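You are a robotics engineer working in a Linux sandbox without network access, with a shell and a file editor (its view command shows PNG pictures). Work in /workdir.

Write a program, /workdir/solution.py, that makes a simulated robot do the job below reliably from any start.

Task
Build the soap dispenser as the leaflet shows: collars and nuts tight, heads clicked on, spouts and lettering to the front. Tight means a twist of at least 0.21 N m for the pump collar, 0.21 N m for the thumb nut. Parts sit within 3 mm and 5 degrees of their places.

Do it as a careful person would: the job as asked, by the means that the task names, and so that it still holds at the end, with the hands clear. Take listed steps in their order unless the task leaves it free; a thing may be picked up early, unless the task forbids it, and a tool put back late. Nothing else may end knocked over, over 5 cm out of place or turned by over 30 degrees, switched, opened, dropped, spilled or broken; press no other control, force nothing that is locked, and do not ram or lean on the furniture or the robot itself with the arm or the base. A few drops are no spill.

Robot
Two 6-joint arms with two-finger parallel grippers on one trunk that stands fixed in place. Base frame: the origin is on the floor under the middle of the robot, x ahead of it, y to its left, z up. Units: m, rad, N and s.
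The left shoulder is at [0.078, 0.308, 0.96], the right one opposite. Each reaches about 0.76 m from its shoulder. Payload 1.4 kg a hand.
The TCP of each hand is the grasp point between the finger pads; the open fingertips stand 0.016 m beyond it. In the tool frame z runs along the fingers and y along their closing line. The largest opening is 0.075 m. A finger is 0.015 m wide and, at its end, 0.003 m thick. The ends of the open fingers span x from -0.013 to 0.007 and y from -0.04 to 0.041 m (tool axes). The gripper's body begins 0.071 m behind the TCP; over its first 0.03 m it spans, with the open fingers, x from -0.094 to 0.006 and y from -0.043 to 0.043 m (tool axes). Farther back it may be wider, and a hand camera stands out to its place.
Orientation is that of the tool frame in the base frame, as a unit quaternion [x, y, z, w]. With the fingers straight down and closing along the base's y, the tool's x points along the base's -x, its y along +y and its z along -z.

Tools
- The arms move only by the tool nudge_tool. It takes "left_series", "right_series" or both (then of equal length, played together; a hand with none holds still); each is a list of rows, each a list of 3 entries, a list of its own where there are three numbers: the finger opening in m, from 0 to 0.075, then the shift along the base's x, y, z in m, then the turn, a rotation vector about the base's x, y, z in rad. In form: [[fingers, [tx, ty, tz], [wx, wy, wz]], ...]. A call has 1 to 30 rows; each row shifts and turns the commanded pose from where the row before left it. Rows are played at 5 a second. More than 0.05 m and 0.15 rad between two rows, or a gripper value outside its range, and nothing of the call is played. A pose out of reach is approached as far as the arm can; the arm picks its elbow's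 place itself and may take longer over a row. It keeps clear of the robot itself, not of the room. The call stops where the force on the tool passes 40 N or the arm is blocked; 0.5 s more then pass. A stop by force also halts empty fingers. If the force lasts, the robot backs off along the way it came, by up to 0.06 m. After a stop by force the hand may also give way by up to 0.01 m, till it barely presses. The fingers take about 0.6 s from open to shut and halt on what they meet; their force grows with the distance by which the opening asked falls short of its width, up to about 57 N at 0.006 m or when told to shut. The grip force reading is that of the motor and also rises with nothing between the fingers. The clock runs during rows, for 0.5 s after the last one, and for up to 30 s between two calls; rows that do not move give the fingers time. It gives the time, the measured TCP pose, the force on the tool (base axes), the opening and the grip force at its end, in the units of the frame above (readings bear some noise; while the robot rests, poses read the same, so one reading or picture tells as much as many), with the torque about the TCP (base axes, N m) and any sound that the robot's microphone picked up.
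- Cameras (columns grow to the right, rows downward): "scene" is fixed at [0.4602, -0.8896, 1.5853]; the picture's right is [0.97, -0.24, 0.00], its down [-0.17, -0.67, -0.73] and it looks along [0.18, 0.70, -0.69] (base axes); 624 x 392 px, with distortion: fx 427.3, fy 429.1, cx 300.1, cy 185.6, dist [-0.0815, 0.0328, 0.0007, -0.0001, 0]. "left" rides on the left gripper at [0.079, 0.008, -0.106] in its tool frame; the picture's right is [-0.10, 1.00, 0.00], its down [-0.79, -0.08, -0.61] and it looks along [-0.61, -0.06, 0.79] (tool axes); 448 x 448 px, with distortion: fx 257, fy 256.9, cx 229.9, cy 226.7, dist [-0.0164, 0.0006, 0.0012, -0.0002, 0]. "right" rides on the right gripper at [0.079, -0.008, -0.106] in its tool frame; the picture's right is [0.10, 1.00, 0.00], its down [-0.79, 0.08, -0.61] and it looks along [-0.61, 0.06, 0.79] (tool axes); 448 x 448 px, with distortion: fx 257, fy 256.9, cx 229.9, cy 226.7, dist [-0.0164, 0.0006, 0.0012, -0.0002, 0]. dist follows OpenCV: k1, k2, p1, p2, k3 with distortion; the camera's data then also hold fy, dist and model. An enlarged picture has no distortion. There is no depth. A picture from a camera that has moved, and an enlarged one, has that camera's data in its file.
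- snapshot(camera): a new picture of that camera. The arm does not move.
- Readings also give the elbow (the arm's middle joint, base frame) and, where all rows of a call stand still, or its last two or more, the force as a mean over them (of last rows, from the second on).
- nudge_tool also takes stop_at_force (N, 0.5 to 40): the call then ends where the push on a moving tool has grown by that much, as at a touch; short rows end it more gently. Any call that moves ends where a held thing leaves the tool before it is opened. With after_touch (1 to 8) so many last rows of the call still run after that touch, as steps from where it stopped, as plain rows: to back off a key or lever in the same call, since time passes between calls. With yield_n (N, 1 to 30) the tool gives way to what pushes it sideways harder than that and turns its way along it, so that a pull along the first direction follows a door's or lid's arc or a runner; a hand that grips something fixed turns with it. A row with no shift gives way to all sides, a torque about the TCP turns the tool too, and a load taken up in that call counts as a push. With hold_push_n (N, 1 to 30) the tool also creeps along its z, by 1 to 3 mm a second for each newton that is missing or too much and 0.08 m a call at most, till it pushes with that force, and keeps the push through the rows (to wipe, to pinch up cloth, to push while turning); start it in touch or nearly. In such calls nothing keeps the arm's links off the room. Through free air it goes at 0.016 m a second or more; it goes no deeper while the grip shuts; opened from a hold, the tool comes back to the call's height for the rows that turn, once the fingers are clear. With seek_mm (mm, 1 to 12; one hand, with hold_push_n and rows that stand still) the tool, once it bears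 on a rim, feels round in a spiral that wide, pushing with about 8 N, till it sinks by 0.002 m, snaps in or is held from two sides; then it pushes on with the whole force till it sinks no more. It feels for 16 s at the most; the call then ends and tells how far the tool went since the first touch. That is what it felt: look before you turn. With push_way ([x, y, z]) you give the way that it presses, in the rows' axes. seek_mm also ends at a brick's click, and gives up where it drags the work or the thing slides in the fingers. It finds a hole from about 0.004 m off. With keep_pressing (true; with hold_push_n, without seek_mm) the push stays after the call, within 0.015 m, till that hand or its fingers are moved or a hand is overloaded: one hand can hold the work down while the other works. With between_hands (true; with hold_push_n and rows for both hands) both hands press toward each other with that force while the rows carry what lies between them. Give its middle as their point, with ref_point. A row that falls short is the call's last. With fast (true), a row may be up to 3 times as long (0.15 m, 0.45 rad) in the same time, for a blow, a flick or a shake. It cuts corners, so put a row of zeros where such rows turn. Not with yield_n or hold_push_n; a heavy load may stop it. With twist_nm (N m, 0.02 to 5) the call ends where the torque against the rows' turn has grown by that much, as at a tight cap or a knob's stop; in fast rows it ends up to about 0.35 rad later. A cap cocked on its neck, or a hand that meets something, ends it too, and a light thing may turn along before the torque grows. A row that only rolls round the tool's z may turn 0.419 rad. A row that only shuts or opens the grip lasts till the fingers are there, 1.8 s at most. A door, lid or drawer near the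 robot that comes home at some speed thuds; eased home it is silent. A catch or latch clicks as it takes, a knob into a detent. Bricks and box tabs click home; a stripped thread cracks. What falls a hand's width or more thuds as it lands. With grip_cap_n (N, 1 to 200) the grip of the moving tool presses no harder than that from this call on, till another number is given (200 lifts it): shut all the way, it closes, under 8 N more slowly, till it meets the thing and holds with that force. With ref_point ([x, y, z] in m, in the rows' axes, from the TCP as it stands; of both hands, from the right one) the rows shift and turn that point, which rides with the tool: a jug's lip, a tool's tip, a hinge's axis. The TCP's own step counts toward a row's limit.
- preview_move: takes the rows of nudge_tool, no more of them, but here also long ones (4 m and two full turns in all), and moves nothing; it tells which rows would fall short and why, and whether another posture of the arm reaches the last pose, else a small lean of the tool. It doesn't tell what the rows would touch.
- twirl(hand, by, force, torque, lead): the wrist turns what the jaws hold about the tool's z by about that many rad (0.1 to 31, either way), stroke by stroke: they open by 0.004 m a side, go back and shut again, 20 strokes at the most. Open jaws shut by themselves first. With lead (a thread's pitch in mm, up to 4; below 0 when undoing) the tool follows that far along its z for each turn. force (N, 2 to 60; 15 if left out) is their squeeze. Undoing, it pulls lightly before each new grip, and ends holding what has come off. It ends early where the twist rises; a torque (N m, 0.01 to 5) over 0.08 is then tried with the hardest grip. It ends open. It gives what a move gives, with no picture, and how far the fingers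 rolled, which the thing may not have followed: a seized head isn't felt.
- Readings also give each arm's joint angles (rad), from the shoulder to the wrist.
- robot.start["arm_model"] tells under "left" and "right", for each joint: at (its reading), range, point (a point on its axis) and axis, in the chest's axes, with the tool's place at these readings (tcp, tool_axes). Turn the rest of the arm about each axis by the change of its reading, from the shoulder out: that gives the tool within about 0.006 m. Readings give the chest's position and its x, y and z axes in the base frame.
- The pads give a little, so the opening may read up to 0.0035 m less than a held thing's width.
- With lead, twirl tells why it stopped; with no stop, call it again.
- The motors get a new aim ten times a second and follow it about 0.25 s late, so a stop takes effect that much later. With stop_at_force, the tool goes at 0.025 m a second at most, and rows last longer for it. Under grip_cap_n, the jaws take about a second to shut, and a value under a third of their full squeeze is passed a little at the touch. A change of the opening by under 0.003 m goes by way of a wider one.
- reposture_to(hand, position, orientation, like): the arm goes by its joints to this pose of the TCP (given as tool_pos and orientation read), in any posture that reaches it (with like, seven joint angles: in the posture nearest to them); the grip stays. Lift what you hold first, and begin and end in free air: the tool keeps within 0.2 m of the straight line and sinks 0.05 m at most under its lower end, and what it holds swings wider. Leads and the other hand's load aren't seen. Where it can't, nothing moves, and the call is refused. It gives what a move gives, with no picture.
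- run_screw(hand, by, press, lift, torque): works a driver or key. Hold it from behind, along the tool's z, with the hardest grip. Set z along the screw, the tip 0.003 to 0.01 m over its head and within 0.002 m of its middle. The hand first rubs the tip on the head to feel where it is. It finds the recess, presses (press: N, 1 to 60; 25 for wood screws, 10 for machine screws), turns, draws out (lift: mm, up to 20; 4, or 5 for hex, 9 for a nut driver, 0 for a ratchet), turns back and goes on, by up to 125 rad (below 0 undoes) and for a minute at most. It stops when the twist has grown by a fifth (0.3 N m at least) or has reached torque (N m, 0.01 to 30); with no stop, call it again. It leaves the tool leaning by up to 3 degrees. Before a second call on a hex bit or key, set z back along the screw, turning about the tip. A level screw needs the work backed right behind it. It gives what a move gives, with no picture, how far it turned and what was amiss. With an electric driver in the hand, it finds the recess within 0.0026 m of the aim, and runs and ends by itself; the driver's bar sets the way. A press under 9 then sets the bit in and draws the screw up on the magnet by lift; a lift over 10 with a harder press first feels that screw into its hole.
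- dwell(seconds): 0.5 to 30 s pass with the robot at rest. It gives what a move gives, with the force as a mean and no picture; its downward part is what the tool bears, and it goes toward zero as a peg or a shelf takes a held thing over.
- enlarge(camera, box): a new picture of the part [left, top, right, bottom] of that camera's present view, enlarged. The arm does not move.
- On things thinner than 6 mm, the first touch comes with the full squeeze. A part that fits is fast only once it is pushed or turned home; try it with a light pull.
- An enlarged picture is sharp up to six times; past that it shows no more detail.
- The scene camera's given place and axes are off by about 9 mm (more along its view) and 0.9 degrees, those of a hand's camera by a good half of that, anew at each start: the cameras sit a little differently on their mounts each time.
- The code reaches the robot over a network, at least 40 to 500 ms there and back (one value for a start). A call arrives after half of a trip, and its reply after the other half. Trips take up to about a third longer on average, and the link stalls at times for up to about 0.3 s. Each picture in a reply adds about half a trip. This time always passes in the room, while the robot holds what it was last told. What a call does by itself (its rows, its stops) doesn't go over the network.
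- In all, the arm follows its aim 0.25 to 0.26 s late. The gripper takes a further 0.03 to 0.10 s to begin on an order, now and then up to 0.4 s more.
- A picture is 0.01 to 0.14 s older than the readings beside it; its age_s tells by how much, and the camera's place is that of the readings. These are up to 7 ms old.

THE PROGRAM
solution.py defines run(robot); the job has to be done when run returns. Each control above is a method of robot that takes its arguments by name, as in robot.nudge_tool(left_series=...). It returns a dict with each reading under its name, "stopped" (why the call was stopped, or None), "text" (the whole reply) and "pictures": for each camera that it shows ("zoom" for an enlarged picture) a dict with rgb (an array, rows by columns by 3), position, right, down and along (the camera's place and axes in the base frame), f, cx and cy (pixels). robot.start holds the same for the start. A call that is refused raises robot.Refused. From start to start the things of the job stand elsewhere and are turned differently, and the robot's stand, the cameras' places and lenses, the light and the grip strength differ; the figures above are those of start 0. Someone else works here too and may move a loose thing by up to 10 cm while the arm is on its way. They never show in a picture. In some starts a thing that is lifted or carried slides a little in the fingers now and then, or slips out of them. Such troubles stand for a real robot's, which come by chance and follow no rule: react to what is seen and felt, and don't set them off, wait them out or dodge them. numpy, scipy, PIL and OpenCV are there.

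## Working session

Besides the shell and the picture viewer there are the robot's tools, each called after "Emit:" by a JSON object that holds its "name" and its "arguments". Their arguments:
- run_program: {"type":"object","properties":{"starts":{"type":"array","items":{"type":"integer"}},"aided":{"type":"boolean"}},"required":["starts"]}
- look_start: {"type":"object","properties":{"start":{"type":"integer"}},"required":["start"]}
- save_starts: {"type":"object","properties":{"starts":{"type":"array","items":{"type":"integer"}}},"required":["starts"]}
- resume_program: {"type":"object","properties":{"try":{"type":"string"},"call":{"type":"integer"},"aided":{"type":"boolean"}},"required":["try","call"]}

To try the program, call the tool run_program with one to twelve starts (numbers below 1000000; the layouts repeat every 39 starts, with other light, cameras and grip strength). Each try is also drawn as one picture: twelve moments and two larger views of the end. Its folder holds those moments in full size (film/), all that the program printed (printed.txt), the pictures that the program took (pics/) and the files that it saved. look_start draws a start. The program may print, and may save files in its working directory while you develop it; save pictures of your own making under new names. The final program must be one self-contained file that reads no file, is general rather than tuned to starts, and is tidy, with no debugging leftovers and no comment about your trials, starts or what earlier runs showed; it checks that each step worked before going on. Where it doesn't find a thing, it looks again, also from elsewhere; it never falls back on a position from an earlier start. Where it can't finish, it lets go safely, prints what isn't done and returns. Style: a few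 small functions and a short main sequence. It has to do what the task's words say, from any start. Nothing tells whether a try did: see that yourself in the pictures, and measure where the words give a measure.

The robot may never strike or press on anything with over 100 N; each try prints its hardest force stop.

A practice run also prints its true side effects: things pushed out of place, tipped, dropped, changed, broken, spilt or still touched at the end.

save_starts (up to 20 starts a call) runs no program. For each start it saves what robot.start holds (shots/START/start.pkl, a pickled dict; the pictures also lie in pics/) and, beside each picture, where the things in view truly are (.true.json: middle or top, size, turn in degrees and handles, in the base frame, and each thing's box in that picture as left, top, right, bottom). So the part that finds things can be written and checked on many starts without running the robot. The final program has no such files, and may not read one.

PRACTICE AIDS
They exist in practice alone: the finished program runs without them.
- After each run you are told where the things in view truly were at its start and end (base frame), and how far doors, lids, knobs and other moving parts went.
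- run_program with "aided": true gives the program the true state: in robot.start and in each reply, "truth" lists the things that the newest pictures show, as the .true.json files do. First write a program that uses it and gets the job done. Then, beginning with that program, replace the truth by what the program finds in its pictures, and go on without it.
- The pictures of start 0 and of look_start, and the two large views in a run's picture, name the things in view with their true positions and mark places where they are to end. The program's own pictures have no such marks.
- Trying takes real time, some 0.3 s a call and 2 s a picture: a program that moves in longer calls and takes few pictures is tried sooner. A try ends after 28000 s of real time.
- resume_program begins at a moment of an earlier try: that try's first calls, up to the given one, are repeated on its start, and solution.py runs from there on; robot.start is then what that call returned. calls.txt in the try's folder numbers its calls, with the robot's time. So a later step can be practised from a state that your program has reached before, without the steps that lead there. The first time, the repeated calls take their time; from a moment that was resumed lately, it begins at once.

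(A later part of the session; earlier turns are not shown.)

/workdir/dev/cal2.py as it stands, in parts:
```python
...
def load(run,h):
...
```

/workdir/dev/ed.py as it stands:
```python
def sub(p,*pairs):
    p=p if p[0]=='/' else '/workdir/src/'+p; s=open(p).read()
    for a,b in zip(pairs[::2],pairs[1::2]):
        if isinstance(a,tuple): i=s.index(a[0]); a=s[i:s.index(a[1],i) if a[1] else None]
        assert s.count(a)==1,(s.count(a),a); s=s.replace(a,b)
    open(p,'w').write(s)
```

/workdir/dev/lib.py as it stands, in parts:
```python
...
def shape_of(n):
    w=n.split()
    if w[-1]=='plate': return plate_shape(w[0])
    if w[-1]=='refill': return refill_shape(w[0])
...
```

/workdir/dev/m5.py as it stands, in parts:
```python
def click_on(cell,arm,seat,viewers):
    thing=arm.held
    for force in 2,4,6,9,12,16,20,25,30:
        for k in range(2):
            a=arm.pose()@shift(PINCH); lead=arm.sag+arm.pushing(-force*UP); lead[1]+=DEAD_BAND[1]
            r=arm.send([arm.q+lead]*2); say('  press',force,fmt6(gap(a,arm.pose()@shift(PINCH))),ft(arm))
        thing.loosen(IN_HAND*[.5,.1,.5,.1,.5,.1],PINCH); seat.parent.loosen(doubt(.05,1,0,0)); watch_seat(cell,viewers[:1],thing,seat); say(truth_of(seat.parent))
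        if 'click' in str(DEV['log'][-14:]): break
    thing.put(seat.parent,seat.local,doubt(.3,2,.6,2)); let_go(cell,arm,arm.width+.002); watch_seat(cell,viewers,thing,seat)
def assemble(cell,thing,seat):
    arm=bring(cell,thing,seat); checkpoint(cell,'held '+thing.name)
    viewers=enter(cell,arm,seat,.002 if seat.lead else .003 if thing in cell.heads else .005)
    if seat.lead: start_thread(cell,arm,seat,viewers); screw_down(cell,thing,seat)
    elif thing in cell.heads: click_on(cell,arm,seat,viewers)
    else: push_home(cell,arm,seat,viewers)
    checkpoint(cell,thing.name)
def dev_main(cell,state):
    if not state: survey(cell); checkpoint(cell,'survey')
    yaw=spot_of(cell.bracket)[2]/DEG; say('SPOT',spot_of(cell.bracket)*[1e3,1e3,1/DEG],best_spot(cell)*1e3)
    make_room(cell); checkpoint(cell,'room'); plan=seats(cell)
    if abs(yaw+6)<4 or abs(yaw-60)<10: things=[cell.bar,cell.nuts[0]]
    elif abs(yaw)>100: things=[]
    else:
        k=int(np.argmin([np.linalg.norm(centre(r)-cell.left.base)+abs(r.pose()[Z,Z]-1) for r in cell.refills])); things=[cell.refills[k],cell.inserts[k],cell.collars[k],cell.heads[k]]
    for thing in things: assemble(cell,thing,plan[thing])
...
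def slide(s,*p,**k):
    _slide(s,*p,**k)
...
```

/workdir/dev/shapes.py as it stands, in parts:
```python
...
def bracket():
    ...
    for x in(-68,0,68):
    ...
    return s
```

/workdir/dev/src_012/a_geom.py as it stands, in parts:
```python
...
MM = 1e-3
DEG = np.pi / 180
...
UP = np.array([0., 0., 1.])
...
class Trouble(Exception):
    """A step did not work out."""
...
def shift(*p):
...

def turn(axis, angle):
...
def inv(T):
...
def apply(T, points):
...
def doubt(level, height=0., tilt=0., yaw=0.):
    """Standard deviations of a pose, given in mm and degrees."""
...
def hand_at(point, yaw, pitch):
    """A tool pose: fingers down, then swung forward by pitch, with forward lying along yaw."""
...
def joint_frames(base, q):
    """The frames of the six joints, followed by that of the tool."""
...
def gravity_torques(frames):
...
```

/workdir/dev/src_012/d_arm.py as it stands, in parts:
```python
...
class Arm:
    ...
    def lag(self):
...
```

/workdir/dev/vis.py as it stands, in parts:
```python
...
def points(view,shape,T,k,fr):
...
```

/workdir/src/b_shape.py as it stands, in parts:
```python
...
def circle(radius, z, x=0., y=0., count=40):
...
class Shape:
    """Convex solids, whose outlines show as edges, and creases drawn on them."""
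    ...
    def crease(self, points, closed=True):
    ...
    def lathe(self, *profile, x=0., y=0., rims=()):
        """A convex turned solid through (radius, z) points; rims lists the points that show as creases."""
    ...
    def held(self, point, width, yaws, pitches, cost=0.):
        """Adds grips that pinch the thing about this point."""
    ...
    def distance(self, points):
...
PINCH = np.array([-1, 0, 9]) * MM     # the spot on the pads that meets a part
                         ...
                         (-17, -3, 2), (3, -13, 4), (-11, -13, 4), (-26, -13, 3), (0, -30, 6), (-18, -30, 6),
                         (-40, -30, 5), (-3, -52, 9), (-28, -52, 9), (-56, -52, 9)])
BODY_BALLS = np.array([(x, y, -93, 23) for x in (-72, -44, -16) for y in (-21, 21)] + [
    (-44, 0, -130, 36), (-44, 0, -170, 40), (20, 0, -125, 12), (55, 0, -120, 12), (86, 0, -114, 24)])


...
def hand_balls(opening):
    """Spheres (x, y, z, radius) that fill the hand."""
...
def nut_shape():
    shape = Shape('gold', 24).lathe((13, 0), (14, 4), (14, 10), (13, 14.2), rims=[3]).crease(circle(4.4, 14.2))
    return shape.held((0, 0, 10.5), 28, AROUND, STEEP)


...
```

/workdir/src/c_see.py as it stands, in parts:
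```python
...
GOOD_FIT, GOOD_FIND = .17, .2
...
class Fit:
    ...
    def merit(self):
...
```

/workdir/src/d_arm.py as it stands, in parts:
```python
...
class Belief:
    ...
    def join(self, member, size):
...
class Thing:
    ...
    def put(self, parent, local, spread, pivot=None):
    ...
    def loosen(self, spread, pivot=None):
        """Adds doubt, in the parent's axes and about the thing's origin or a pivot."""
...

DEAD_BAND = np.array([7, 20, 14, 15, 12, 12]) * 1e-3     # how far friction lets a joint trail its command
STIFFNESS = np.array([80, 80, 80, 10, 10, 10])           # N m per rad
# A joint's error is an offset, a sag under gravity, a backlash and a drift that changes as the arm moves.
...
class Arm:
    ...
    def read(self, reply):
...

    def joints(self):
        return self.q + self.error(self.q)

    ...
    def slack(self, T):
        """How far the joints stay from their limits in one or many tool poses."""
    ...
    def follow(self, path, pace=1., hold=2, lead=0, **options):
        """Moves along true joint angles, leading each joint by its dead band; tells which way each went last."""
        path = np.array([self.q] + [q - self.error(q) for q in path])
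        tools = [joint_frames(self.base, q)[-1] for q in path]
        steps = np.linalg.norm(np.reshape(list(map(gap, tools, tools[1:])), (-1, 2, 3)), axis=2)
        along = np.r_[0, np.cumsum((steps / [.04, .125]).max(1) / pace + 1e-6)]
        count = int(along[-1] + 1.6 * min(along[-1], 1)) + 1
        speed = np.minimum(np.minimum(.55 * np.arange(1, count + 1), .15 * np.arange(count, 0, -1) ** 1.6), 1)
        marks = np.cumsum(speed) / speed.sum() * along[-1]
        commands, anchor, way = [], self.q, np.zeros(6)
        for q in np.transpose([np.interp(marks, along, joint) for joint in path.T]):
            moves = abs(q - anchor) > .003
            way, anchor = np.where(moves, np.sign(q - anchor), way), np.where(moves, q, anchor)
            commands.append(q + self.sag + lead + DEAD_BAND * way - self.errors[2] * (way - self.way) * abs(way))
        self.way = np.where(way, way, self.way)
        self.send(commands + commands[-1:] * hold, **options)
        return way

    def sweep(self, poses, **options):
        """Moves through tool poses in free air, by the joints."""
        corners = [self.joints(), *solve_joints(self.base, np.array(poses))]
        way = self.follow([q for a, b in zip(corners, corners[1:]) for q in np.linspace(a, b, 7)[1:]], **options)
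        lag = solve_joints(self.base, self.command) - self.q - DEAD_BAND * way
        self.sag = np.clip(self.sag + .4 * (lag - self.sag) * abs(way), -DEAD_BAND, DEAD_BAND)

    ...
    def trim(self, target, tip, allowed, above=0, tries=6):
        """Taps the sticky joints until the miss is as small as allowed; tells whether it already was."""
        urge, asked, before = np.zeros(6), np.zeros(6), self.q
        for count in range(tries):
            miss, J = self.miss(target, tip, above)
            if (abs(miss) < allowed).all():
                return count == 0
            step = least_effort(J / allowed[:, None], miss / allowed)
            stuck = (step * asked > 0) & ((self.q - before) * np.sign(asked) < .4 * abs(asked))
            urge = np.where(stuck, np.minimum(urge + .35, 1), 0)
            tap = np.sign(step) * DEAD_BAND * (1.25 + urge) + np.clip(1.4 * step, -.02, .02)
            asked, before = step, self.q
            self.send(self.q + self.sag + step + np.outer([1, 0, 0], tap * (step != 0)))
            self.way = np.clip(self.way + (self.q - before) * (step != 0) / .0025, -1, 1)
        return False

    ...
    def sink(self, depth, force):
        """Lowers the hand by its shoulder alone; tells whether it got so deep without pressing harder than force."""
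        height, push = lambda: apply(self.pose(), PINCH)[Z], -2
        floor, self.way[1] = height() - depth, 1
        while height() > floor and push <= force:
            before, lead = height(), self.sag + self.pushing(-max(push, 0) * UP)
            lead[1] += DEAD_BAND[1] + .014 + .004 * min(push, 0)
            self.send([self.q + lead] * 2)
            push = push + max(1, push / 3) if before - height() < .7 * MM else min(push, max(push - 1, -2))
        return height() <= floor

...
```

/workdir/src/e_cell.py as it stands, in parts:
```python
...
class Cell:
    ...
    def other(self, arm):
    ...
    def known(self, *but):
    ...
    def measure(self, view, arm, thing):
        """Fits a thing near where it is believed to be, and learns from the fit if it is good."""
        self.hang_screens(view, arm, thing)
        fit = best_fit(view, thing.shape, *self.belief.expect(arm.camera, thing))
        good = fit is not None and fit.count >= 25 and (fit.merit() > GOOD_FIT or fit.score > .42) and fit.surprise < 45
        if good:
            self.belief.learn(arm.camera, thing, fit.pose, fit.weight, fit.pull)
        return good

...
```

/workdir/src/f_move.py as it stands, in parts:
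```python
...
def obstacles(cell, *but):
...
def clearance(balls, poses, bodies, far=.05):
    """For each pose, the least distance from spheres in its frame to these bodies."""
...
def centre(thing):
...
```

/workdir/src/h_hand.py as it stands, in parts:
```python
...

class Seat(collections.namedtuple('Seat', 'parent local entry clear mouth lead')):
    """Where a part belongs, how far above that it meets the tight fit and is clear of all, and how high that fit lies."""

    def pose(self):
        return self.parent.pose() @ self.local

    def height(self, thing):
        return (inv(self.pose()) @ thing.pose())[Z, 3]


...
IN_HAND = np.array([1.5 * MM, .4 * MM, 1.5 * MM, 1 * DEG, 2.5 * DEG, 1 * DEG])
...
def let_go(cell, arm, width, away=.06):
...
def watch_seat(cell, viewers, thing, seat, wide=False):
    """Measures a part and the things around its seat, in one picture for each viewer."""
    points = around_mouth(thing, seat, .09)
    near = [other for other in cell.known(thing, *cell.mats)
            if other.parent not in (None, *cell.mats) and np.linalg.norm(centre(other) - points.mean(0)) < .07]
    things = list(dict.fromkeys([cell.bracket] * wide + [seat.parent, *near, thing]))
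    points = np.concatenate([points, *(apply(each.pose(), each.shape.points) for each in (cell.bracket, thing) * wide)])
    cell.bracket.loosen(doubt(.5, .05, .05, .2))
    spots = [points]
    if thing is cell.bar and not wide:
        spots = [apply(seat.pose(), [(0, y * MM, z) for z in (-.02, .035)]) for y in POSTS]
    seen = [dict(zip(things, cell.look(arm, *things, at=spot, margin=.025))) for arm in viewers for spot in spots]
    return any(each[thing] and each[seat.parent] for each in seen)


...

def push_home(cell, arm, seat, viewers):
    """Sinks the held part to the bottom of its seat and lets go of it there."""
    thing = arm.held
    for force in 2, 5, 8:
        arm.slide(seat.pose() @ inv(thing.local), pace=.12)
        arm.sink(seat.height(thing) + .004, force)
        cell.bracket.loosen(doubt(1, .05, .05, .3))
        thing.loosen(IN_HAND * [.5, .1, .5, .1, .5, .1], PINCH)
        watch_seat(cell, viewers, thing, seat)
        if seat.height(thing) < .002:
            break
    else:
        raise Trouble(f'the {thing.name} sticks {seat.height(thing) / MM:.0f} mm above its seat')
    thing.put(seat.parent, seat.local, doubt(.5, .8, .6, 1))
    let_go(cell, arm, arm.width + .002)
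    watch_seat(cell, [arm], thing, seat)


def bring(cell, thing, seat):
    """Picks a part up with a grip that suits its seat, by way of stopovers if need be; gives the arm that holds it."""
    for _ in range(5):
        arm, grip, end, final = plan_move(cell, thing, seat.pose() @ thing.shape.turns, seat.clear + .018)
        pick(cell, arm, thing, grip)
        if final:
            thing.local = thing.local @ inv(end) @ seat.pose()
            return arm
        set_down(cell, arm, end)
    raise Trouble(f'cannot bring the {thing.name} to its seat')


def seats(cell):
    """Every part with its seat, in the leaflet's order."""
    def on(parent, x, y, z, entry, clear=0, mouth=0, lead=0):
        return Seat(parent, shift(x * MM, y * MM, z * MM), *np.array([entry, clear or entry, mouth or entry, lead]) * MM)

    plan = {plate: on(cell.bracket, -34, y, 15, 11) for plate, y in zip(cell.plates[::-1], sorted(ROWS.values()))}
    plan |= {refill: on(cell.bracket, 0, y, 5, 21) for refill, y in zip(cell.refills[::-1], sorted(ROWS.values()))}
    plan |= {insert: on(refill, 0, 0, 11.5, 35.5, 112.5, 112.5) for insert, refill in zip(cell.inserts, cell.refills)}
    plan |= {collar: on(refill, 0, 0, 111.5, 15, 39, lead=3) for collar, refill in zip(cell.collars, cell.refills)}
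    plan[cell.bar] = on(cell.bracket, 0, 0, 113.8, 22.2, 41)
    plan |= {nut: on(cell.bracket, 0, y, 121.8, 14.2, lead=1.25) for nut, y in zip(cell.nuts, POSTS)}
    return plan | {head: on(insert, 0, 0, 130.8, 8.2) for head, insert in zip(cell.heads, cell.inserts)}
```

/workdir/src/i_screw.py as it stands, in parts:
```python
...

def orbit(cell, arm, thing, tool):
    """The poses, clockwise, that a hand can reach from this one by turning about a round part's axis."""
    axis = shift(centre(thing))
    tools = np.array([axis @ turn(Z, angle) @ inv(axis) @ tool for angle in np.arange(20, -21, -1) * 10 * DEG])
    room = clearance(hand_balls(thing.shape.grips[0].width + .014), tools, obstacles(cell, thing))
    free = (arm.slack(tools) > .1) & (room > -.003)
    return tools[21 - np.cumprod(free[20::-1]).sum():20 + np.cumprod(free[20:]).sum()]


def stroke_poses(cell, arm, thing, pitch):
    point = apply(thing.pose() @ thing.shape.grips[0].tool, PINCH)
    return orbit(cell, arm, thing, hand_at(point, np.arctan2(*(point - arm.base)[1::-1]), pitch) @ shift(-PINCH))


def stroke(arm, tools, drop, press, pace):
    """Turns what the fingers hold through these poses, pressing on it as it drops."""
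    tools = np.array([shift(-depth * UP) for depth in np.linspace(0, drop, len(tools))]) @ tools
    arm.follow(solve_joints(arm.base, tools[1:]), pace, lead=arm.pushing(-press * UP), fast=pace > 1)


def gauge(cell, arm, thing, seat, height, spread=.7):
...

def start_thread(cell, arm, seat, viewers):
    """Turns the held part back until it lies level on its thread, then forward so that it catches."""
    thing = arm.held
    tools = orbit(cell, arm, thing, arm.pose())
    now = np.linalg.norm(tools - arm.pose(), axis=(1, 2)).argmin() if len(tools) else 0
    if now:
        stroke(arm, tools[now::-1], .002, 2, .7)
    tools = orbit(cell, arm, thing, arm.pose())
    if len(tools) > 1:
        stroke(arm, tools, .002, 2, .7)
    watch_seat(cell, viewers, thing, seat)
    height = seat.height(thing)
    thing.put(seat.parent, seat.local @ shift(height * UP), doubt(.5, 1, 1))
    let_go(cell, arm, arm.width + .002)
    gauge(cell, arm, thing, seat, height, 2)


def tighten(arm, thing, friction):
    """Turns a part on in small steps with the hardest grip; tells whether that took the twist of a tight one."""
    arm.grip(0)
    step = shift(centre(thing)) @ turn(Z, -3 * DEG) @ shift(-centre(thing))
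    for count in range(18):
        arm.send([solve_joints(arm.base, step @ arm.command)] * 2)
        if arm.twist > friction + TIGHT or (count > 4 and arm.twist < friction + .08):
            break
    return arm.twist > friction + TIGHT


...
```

```bash
cd /workdir && cat > dev/fr1.py <<'EOF'
import os; os.environ['SRC']='a-j'
exec(open('/workdir/dev/lib.py').read())
np.set_printoptions(precision=1)
for run in sys.argv[1:]:
    M=pickle.load(open(f'runs/{run}/moves.pkl','rb'))
    for arm in 'left','right':
        ms=[m for m in M if m['arm']==arm]; base=np.array([.06,.3 if arm=='left' else -.3,.96])
        q=np.array([m['q'] for m in ms]); lag=np.array([m['lag'] for m in ms])[1:]; way=np.array([m['way'] for m in ms])[1:]; dq=np.diff(q,axis=0); sag=np.array([m['sag'] for m in ms])[1:]
        tau=np.array([gravity_torques(joint_frames(base,x)) for x in q[1:]]); free=np.array([m['held'] is None and m['squeeze']<3 for m in ms[1:]])
        for j in 1,2,3:
            ok=free&(abs(dq[:,j])>.03)&(abs(way[:,j])==1)&(abs(dq).max(1)>.05)
            w,t,l=way[ok,j],tau[ok,j],lag[ok,j]*1e3
            A=np.c_[w,w*0+1,t-t.mean(),w*(abs(t)-abs(t).mean())]; c=np.linalg.lstsq(A,l,rcond=None)[0]
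            now=l-(DEAD_BAND[j]*w+sag[ok,j])*1e3
            print(run[4:],arm[0],'J%d'%(j+1),ok.sum(),'tau %.1f+-%.1f'%(t.mean(),t.std()),'band,off,slope,bandslope',c,'res %.1f'%(l-A@c).std(),'res2 %.1f'%(l-A[:,:2]@np.linalg.lstsq(A[:,:2],l,rcond=None)[0]).std(),'now %.1f'%np.sqrt((now**2).mean()))
EOF
python3 dev/fr1.py 015_start7 019_start13 019_start11 019_start4
```

```text
start7 l J2 22 tau 9.3+-3.7 band,off,slope,bandslope [27.1 -4.2 -0.1  2.7] res 3.0 res2 8.6 now 10.7
start7 l J3 22 tau 5.7+-0.5 band,off,slope,bandslope [19.1 -3.7 -6.8  6.4] res 5.8 res2 8.0 now 7.6
start7 l J4 23 tau 0.7+-0.3 band,off,slope,bandslope [17.2 -0.5  3.5  3.6] res 5.5 res2 5.7 now 6.2
start7 r J2 23 tau 7.2+-3.4 band,off,slope,bandslope [21.  -2.2  0.4  2.7] res 3.7 res2 8.6 now 9.1
start7 r J3 17 tau 5.6+-0.5 band,off,slope,bandslope [19.5 -7.7 -4.4  8.2] res 6.2 res2 8.1 now 10.0
start7 r J4 23 tau 0.8+-0.4 band,off,slope,bandslope [17.1  5.5 -2.7  8.7] res 6.4 res2 7.3 now 8.9
start13 l J2 25 tau 7.9+-2.9 band,off,slope,bandslope [22.5 -3.8 -0.1  2.5] res 3.3 res2 7.4 now 9.1
start13 l J3 26 tau 5.5+-0.3 band,off,slope,bandslope [17.5 -2.4  2.3  1.1] res 6.7 res2 6.8 now 8.5
start13 l J4 28 tau 0.5+-0.3 band,off,slope,bandslope [15.6  2.   2.7  6.3] res 5.0 res2 5.2 now 6.2
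start13 r J2 23 tau 8.1+-2.9 band,off,slope,bandslope [24.5 -5.9 -0.2  2.8] res 6.8 res2 10.2 now 11.0
start13 r J3 24 tau 5.5+-0.3 band,off,slope,bandslope [19.9  0.8 11.6 -0.5] res 11.0 res2 11.6 now 12.5
start13 r J4 24 tau 0.6+-0.3 band,off,slope,bandslope [17.8 -1.2 -9.9  3.6] res 9.6 res2 9.9 now 10.9
start11 l J2 36 tau 7.7+-3.0 band,off,slope,bandslope [22.  -2.4 -0.1  2.6] res 4.1 res2 7.5 now 8.6
start11 l J3 35 tau 5.5+-0.3 band,off,slope,bandslope [18.8 -4.6 -2.9  0.3] res 7.4 res2 7.4 now 10.4
start11 l J4 35 tau 0.5+-0.2 band,off,slope,bandslope [11.5  1.4 -3.9  5.3] res 5.6 res2 5.7 now 7.8
start11 r J2 41 tau 7.9+-2.7 band,off,slope,bandslope [21.3 -3.8 -0.1  2.6] res 5.0 res2 8.1 now 9.3
start11 r J3 36 tau 5.4+-0.3 band,off,slope,bandslope [17.9 -4.7 -3.   5.3] res 9.3 res2 9.4 now 10.3
start11 r J4 34 tau 0.5+-0.2 band,off,slope,bandslope [17.4  3.6 -1.3  9. ] res 5.6 res2 5.9 now 7.5
start4 l J2 32 tau 6.4+-2.8 band,off,slope,bandslope [18.4 -0.7 -0.3  2.3] res 2.6 res2 6.5 now 7.8
start4 l J3 29 tau 5.4+-0.3 band,off,slope,bandslope [17.4 -5.4 -4.5  3.6] res 4.4 res2 4.6 now 5.7
start4 l J4 32 tau 0.4+-0.2 band,off,slope,bandslope [14.4  2.1  8.3  1.3] res 3.7 res2 4.0 now 4.1
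start4 r J2 29 tau 6.5+-2.6 band,off,slope,bandslope [18.5 -0.6 -0.1  2.1] res 2.5 res2 5.7 now 6.7
start4 r J3 30 tau 5.4+-0.3 band,off,slope,bandslope [18.6 -6.4 -6.3  5. ] res 5.0 res2 5.4 now 7.1
start4 r J4 30 tau 0.5+-0.2 band,off,slope,bandslope [15.5  2.5  7.5  4.7] res 4.4 res2 4.8 now 4.7
```

```bash
cd /workdir && cat > dev/fr2.py <<'EOF'
import os; os.environ['SRC']='a-j'
exec(open('/workdir/dev/lib.py').read())
np.set_printoptions(precision=1)
D={j:[] for j in range(6)}
for run in sys.argv[1:]:
    M=pickle.load(open(f'runs/{run}/moves.pkl','rb'))
    for arm in 'left','right':
        ms=[m for m in M if m['arm']==arm]; base=np.array([.06,.3 if arm=='left' else -.3,.96])
        q=np.array([m['q'] for m in ms]); lag=np.array([m['lag'] for m in ms])[1:]; way=np.array([m['way'] for m in ms])[1:]; dq=np.diff(q,axis=0)
        tau=np.array([gravity_torques(joint_frames(base,x)) for x in q[1:]]); free=np.array([m['held'] is None and m['squeeze']<3 and np.linalg.norm(m['force'])<25 for m in ms[1:]])
        for j in range(6):
            ok=free&(abs(dq[:,j])>.04)&(way[:,j]==np.sign(dq[:,j]))&(abs(lag).max(1)<.055)
            D[j].append((run[4:]+arm[0],way[ok,j],tau[ok,j],lag[ok,j]*1e3,dq[ok,j],tau[ok,1]))
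def rob(A,l):
    w=np.ones(len(l))
    for _ in range(10):
        c=np.linalg.lstsq(A*w[:,None],l*w,rcond=None)[0]; r=l-A@c; w=1/np.sqrt(1+(r/4)**2)
    return c,r
for j in range(6):
    w,t,l,dq,t2=(np.concatenate([d[k] for d in D[j]]) for k in range(1,6))
    A=np.c_[w,w*abs(t if j not in(0,) else t2),w*0+1,t,w*(abs(dq)<.15)]; c,r=rob(A,l)
    print('J%d'%(j+1),len(w),'tau %.1f+-%.1f'%(t.mean(),t.std()),'b0,b1,off,slope,small',c,'mad %.1f sd %.1f'%(1.48*np.median(abs(r)),r.std()))
    k=0; out=[]
    for d in D[j]:
        n=len(d[1]); cc,rr=rob(np.c_[d[1],d[1]*0+1],r[k:k+n]); k+=n; out.append('%+.0f/%+.0f'%tuple(cc))
    print('    ',' '.join(out))
EOF
python3 dev/fr2.py 015_start7 019_start13 019_start11 019_start4 019_start8 019_start10 019_start7
```

```text
J1 304 tau 0.0+-0.0 b0,b1,off,slope,small [ 7.6 -0.1 -0.3  0.   0.2] mad 3.0 sd 3.4
     +1/-1 +1/-1 +2/+1 -1/+1 +0/-1 -1/+0 -2/-1 +1/+2 -2/+0 +1/+1 +1/+0 -1/-2 +1/+1 +1/-0
J2 377 tau 7.5+-3.0 b0,b1,off,slope,small [ 2.7  2.5 -1.  -0.2  0.8] mad 4.1 sd 4.5
     +1/-1 +1/+1 +1/-1 +0/-3 +1/+1 -1/-1 -0/+1 -0/+1 -0/+2 -1/+2 -0/-0 -0/-2 -0/+2 +2/-5
J3 349 tau 5.5+-0.3 b0,b1,off,slope,small [-13.8   5.9  17.7  -4.   -1.1] mad 6.6 sd 8.4
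     +3/+3 +2/-1 +1/+2 -1/+8 +1/+1 -1/-0 -0/-1 +1/-1 +1/-8 +1/-5 -2/+1 -1/+2 +3/-3 -3/+9
J4 364 tau 0.6+-0.3 b0,b1,off,slope,small [12.4  7.1 -0.1  3.2  0.2] mad 5.1 sd 6.4
     +1/-4 +1/+1 -1/-0 -0/-5 -3/-1 +2/+2 -1/+0 -0/+1 -3/+4 +1/+3 +2/-1 +0/-1 -1/+0 -1/-6
J5 211 tau -0.0+-0.1 b0,b1,off,slope,small [14.8 -5.3  0.4 -7.4 -1.5] mad 3.6 sd 3.5
     -2/+2 +3/+2 +3/-1 +1/-1 -2/-0 +2/+0 +2/-1 +1/-0 -1/-1 -4/-1 -3/+0 -1/+2 -3/-0 +2/+0
J6 220 tau -0.0+-0.0 b0,b1,off,slope,small [13.6 -0.   0.4 -0.  -0.7] mad 4.0 sd 4.3
     +2/+2 -1/+1 -2/-0 +0/-2 -1/+0 +2/+0 +2/+1 -3/-0 -1/-2 -1/+0 +1/+0 +2/+1 +0/-2 +1/+3
```

```bash
cd /workdir
python3 - <<'EOF'
exec(open('/workdir/dev/ed.py').read())
sub('d_arm.py',"DEAD_BAND = np.array([7, 20, 14, 15, 12, 12]) * 1e-3     # how far friction lets a joint trail its command\n",
"FRICTION = np.array([[7.5, 3, 4.5, 12.5, 14, 13.5], [0, 2.5, 2.5, 7, 0, 0]]) * 1e-3     # rad, and rad per N m of load\n",
"    def joints(self):","""    def dead_band(self, q):
        \"\"\"How far friction lets each joint trail its command.\"\"\"
        return FRICTION[0] + FRICTION[1] * abs(gravity_torques(joint_frames(self.base, q)))

    def joints(self):""",
"lead + DEAD_BAND * way -","lead + self.dead_band(q) * way -",
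"""- self.q - DEAD_BAND * way
        self.sag = np.clip(self.sag + .4 * (lag - self.sag) * abs(way), -DEAD_BAND, DEAD_BAND)""","""- self.q - self.dead_band(self.q) * way
        self.sag = np.clip(self.sag + .3 * np.clip(lag - self.sag, -.02, .02) * abs(way), -.02, .02)""",
"np.sign(step) * DEAD_BAND *","np.sign(step) * self.dead_band(self.q) *","lead[1] += DEAD_BAND[1] +","lead[1] += self.dead_band(self.q)[1] +")
sub('b_shape.py',"(-56, -52, 9)])","(-56, -52, 9), (-70, -63, 9)])",
"for y in (-21, 21)] + [\n","for y in (-21, 21)] + [\n    (x, y, -78, 10) for x, ys in ((-87, range(-36, 37, 12)), (-66, (-36, 36)), (-44, (-36, 36))) for y in ys] + [\n",
("    shape = Shape('gold', 24).lathe((13, 0)","    return shape.held((0, 0, 10.5)"),"""    shape = Shape('gold', 24).lathe((13.9, 4.1), (13.9, 13.3), (13, 14.2), rims=[2]).crease(circle(4.3, 14.2))
    shape.lathe((7.2, 0), (7.2, 4.1))
""")
sub('e_cell.py',"good = fit is not None and fit.count >= 25 and (fit.merit() > GOOD_FIT or fit.score > .42) and fit.surprise < 45",
"good = fit is not None and fit.surprise < 45 and (fit.score > .38 or fit.count >= 25 and fit.merit() > GOOD_FIT)")
sub('h_hand.py',"'parent local entry clear mouth lead'","'parent local entry clear mouth rest lead'",
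"mouth=0, lead=0):","mouth=0, rest=0, lead=0):","mouth or entry, lead])","mouth or entry, rest, lead])",
"15, 39, lead=3)","15, 39, rest=9.5, lead=3)","14.2, lead=1.25)","14.2, rest=9, lead=1.25)",
"""    near = [other for other in cell.known(thing, *cell.mats)
            if other.parent not in (None, *cell.mats) and np.linalg.norm(centre(other) - points.mean(0)) < .07]""",
"""    near = [other for other in cell.known(thing, *cell.mats) if other.parent not in (None, *cell.mats)
            and other.shape.distance(apply(inv(other.pose()), points)).min() < .03]""",
"return any(each[thing] and each[seat.parent] for each in seen)","return any(each[thing] and sum(each.values()) > 1 for each in seen)",
("def push_home(","def bring("),'''def push_home(cell, arm, seat, viewers):
    """Sinks the held part as far into its seat as it slides, and lets go of it there."""
    thing = arm.held
    for force in 2, 5, 8:
        if seat.height(thing) > seat.rest + .004:
            arm.slide(seat.pose() @ shift(seat.rest * UP) @ inv(thing.local), pace=.12)
        arm.sink(seat.height(thing) - seat.rest + .005, force)
        cell.bracket.loosen(doubt(1, .05, .05, .3))
        thing.loosen(IN_HAND * [.5, .1, .5, .1, .5, .1], PINCH)
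        watch_seat(cell, viewers, thing, seat)
        if seat.height(thing) < seat.rest + .002:
            break
    else:
        raise Trouble(f'the {thing.name} sticks {seat.height(thing) / MM:.0f} mm above its seat')
    thing.put(seat.parent, seat.local @ shift(seat.height(thing) * bool(seat.rest) * UP), doubt(.5, .8, .6, 1))
    let_go(cell, arm, arm.width + .002)
    watch_seat(cell, [arm], thing, seat)


''')
sub('i_screw.py',("def start_thread(","def tighten("),"",("def orbit(","def stroke("),'''def stroke_poses(cell, arm, thing, pitch):
    """The tool poses, clockwise about a round part's axis, through which a hand can turn it."""
    grip = thing.shape.grips[0]
    point = apply(thing.pose() @ grip.tool, PINCH)
    yaws = np.arctan2(*(point - arm.base)[1::-1]) + np.arange(100, -101, -10) * DEG
    tools = np.array([hand_at(point, yaw, pitch) @ shift(-PINCH) for yaw in yaws])
    free = (arm.slack(tools) > .1) & (clearance(hand_balls(grip.width + .014), tools, obstacles(cell, thing)) > -.003)
    return tools[11 - np.cumprod(free[10::-1]).sum():10 + np.cumprod(free[10:]).sum()]


''')
sub('/workdir/dev/m5.py',"lead[1]+=DEAD_BAND[1]","lead[1]+=arm.dead_band(arm.q)[1]",".002 if seat.lead else .003 if thing in cell.heads else .005",".003 if seat.lead or thing in cell.heads else .005","start_thread(cell,arm,seat,viewers);","push_home(cell,arm,seat,viewers);","abs(yaw+6)<4 or abs(yaw-60)<10","abs(cell.mats[1].pose()[0,3]-.645)<.025")
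EOF
grep -n "DEAD_BAND" src/*.py dev/m5.py dev/tr2.py dev/wrap.py; python3 dev/build.py dev/m5.py; python3 - <<'EOF'
import os; os.environ['SRC']='a-j'
exec(open('/workdir/dev/lib.py').read())
for n in 'bracket','green plate','green refill','insert 1','collar 1','lock bar','nut 1','head 1': print(n,len(shape_of(n).grips),end='; ')
EOF
```

```text
1989 lines
bracket 134; green plate 18; green refill 422; insert 1 120; collar 1 144; lock bar 10; nut 1 144; head 1 38; 
```

Emit:
{"name": "run_program", "arguments": {"starts": [7,16,10,2], "aided": true}}

```text
start 7: the program ran to its end; ended at 521 s after 300 calls; force stops 0; side effects: none; picture: runs/020_start7/film.png
truly, at the start (base frame, m): dispenser bracket middle [0.422, 0.017, 0.818], turned -96.0 degrees; shampoo plate middle [0.528, 0.325, 0.773], turned -90.0 degrees; shampoo refill middle [0.671, 0.514, 0.812], turned -140.0 degrees; pump insert middle [0.645, -0.223, 0.831], turned -90.0 degrees; conditioner plate middle [0.528, 0.235, 0.773], turned -90.0 degrees; conditioner refill middle [0.75, 0.229, 0.812], turned -111.0 degrees; pump insert middle [0.645, -0.285, 0.831], turned -90.0 degrees; body wash plate middle [0.528, 0.415, 0.773], turned -90.0 degrees; body wash refill middle [0.764, 0.37, 0.812], turned -4.0 degrees; pump insert middle [0.645, -0.347, 0.831], turned -90.0 degrees; lock bar middle [0.453, 0.325, 0.77], turned -90.0 degrees; pump collar middle [0.578, -0.215, 0.766], turned -90.0 degrees; pump head middle [0.507, -0.215, 0.768], turned -90.0 degrees; pump collar middle [0.578, -0.285, 0.766], turned -90.0 degrees; pump head middle [0.507, -0.285, 0.768], turned -90.0 degrees; pump collar middle [0.578, -0.355, 0.766], turned -90.0 degrees
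truly, at the end (base frame, m): dispenser bracket middle [0.422, 0.017, 0.818], turned -96.0 degrees; shampoo plate middle [0.528, 0.325, 0.773], turned -90.0 degrees; shampoo refill middle [0.671, 0.514, 0.812], turned -140.0 degrees; pump insert middle [0.645, -0.223, 0.831], turned -90.0 degrees; conditioner plate middle [0.528, 0.235, 0.773], turned -90.0 degrees; conditioner refill middle [0.75, 0.229, 0.812], turned -111.0 degrees; pump insert middle [0.645, -0.285, 0.831], turned -90.0 degrees; body wash plate middle [0.528, 0.415, 0.773], turned -90.0 degrees; body wash refill middle [0.764, 0.37, 0.812], turned -4.0 degrees; pump insert middle [0.645, -0.347, 0.831], turned -90.0 degrees; lock bar middle [0.428, 0.016, 0.868], turned 84.0 degrees; pump collar middle [0.578, -0.215, 0.766], turned -90.0 degrees; pump head middle [0.507, -0.215, 0.768], turned -90.0 degrees; pump collar middle [0.578, -0.285, 0.766], turned -90.0 degrees; pump head middle [0.507, -0.285, 0.768], turned -90.0 degrees; pump collar middle [0.578, -0.355, 0.766], turned -90.0 degrees
t 521 calls 300 real 632

start 16: the program ran to its end; ended at 546 s after 302 calls; force stops 0; side effects: none; picture: runs/020_start16/film.png
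truly, at the start (base frame, m): dispenser bracket middle [0.446, -0.145, 0.818], turned -76.0 degrees; shampoo plate middle [0.517, 0.188, 0.773], turned -88.0 degrees; shampoo refill middle [0.726, 0.131, 0.812], turned 38.0 degrees; pump insert middle [0.645, -0.373, 0.831], turned -90.0 degrees; conditioner plate middle [0.52, 0.098, 0.773], turned -88.0 degrees; conditioner refill middle [0.571, 0.243, 0.82], turned -141.0 degrees; pump insert middle [0.645, -0.435, 0.831], turned -90.0 degrees; body wash plate middle [0.514, 0.278, 0.773], turned -88.0 degrees; body wash refill middle [0.718, 0.264, 0.812], turned -142.0 degrees; pump insert middle [0.645, -0.497, 0.831], turned -90.0 degrees; lock bar middle [0.442, 0.186, 0.77], turned -88.0 degrees; pump collar middle [0.578, -0.365, 0.766], turned -90.0 degrees; pump head middle [0.507, -0.365, 0.768], turned -90.0 degrees; pump collar middle [0.578, -0.435, 0.766], turned -90.0 degrees; pump head middle [0.507, -0.435, 0.768], turned -90.0 degrees; pump collar middle [0.578, -0.505, 0.766], turned -90.0 degrees
truly, at the end (base frame, m): dispenser bracket middle [0.446, -0.145, 0.818], turned -76.0 degrees; shampoo plate middle [0.517, 0.188, 0.773], turned -88.0 degrees; shampoo refill middle [0.726, 0.131, 0.812], turned 38.0 degrees; pump insert middle [0.645, -0.373, 0.831], turned -90.0 degrees; conditioner plate middle [0.52, 0.098, 0.773], turned -88.0 degrees; conditioner refill middle [0.571, 0.243, 0.82], turned -141.0 degrees; pump insert middle [0.645, -0.435, 0.831], turned -90.0 degrees; body wash plate middle [0.514, 0.278, 0.773], turned -88.0 degrees; body wash refill middle [0.718, 0.264, 0.812], turned -142.0 degrees; pump insert middle [0.645, -0.497, 0.831], turned -90.0 degrees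; lock bar middle [0.451, -0.142, 0.868], turned -76.0 degrees; pump collar middle [0.578, -0.365, 0.766], turned -90.0 degrees; pump head middle [0.507, -0.365, 0.768], turned -90.0 degrees; pump collar middle [0.578, -0.435, 0.766], turned -90.0 degrees; pump head middle [0.507, -0.435, 0.768], turned -90.0 degrees; pump collar middle [0.578, -0.505, 0.766], turned -90.0 degrees
t 546 calls 302 real 661

start 10: the program ran to its end; ended at 1161 s after 946 calls; force stops 0; side effects: sd collar2 is still touched; picture: runs/020_start10/film.png
truly, at the start (base frame, m): dispenser bracket middle [0.404, -0.077, 0.818], turned -106.0 degrees; shampoo plate middle [0.478, 0.225, 0.773], turned -90.0 degrees; shampoo refill middle [0.54, 0.186, 0.82], turned 48.0 degrees; pump insert middle [0.595, -0.323, 0.831], turned -90.0 degrees; conditioner plate middle [0.478, 0.135, 0.773], turned -90.0 degrees; conditioner refill middle [0.7, 0.342, 0.812], turned -32.0 degrees; pump insert middle [0.595, -0.385, 0.831], turned -90.0 degrees; body wash plate middle [0.478, 0.315, 0.773], turned -90.0 degrees; body wash refill middle [0.652, 0.243, 0.812], turned 165.0 degrees; pump insert middle [0.595, -0.447, 0.831], turned -90.0 degrees; lock bar middle [0.403, 0.225, 0.77], turned -90.0 degrees; pump collar middle [0.528, -0.315, 0.766], turned -90.0 degrees; pump head middle [0.457, -0.315, 0.768], turned -90.0 degrees; pump collar middle [0.528, -0.385, 0.766], turned -90.0 degrees; pump head middle [0.457, -0.385, 0.768], turned -90.0 degrees; pump collar middle [0.528, -0.455, 0.766], turned -90.0 degrees
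truly, at the end (base frame, m): dispenser bracket middle [0.405, -0.076, 0.818], turned -106.0 degrees; shampoo plate middle [0.478, 0.225, 0.773], turned -90.0 degrees; shampoo refill middle [0.434, -0.01, 0.819], turned 74.0 degrees; pump insert middle [0.436, -0.008, 0.838], turned -55.0 degrees; conditioner plate middle [0.478, 0.135, 0.773], turned -90.0 degrees; conditioner refill middle [0.7, 0.342, 0.812], turned -32.0 degrees; pump insert middle [0.603, -0.387, 0.831], turned -89.0 degrees; body wash plate middle [0.478, 0.315, 0.773], turned -90.0 degrees; body wash refill middle [0.652, 0.243, 0.812], turned 165.0 degrees; pump insert middle [0.604, -0.448, 0.831], turned -89.0 degrees; lock bar middle [0.403, 0.225, 0.77], turned -90.0 degrees; pump collar middle [0.535, -0.318, 0.766], turned -89.0 degrees; pump head middle [0.464, -0.319, 0.768], turned -89.0 degrees; pump collar middle [0.536, -0.388, 0.766], turned -89.0 degrees; pump head middle [0.465, -0.389, 0.768], turned -89.0 degrees; pump collar middle [0.442, -0.004, 0.892], turned -25.0 degrees
at.lead or thing in cell.heads else .005)
  File "solution.py", line 1901, in g
    try: return f(*a, **k)
                ~^^^^^^^^^
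  File "solution.py", line 1562, in enter
    raise Trouble(f'the {thing.name} does not go into its seat')
<run_path>.Trouble: the collar 1 does not go into its seat

t 1160 calls 946 real 1751

start 2: the program ran to its end; ended at 625 s after 378 calls; force stops 0; side effects: none; picture: runs/020_start2/film.png
truly, at the start (base frame, m): dispenser bracket middle [0.416, -0.08, 0.818], turned -95.0 degrees; shampoo plate middle [0.378, 0.225, 0.773], turned -90.0 degrees; shampoo refill middle [0.568, 0.161, 0.771], turned -42.0 degrees; pump insert middle [0.495, -0.323, 0.831], turned -90.0 degrees; conditioner plate middle [0.378, 0.135, 0.773], turned -90.0 degrees; conditioner refill middle [0.495, 0.424, 0.812], turned -135.0 degrees; pump insert middle [0.495, -0.385, 0.831], turned -90.0 degrees; body wash plate middle [0.378, 0.315, 0.773], turned -90.0 degrees; body wash refill middle [0.326, 0.03, 0.812], turned 98.0 degrees; pump insert middle [0.495, -0.447, 0.831], turned -90.0 degrees; lock bar middle [0.303, 0.225, 0.77], turned -90.0 degrees; pump collar middle [0.428, -0.315, 0.766], turned -90.0 degrees; pump head middle [0.357, -0.315, 0.768], turned -90.0 degrees; pump collar middle [0.428, -0.385, 0.766], turned -90.0 degrees; pump head middle [0.357, -0.385, 0.768], turned -90.0 degrees; pump collar middle [0.428, -0.455, 0.766], turned -90.0 degrees
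truly, at the end (base frame, m): dispenser bracket middle [0.416, -0.08, 0.818], turned -95.0 degrees; shampoo plate middle [0.378, 0.225, 0.773], turned -90.0 degrees; shampoo refill middle [0.568, 0.161, 0.771], turned -42.0 degrees; pump insert middle [0.499, -0.323, 0.831], turned -91.0 degrees; conditioner plate middle [0.378, 0.135, 0.773], turned -90.0 degrees; conditioner refill middle [0.423, -0.08, 0.817], turned 85.0 degrees; pump insert middle [0.423, -0.08, 0.836], turned -51.0 degrees; body wash plate middle [0.378, 0.315, 0.773], turned -90.0 degrees; body wash refill middle [0.454, 0.534, 0.812], turned -150.0 degrees; pump insert middle [0.497, -0.447, 0.831], turned -91.0 degrees; lock bar middle [0.303, 0.225, 0.77], turned -90.0 degrees; pump collar middle [0.432, -0.314, 0.766], turned -91.0 degrees; pump head middle [0.361, -0.313, 0.768], turned -91.0 degrees; pump collar middle [0.423, -0.08, 0.875], turned -65.0 degrees; pump head middle [0.41, -0.079, 0.907], turned -94.0 degrees; pump collar middle [0.43, -0.454, 0.766], turned -91.0 degrees
t 624 calls 378 real 805
```

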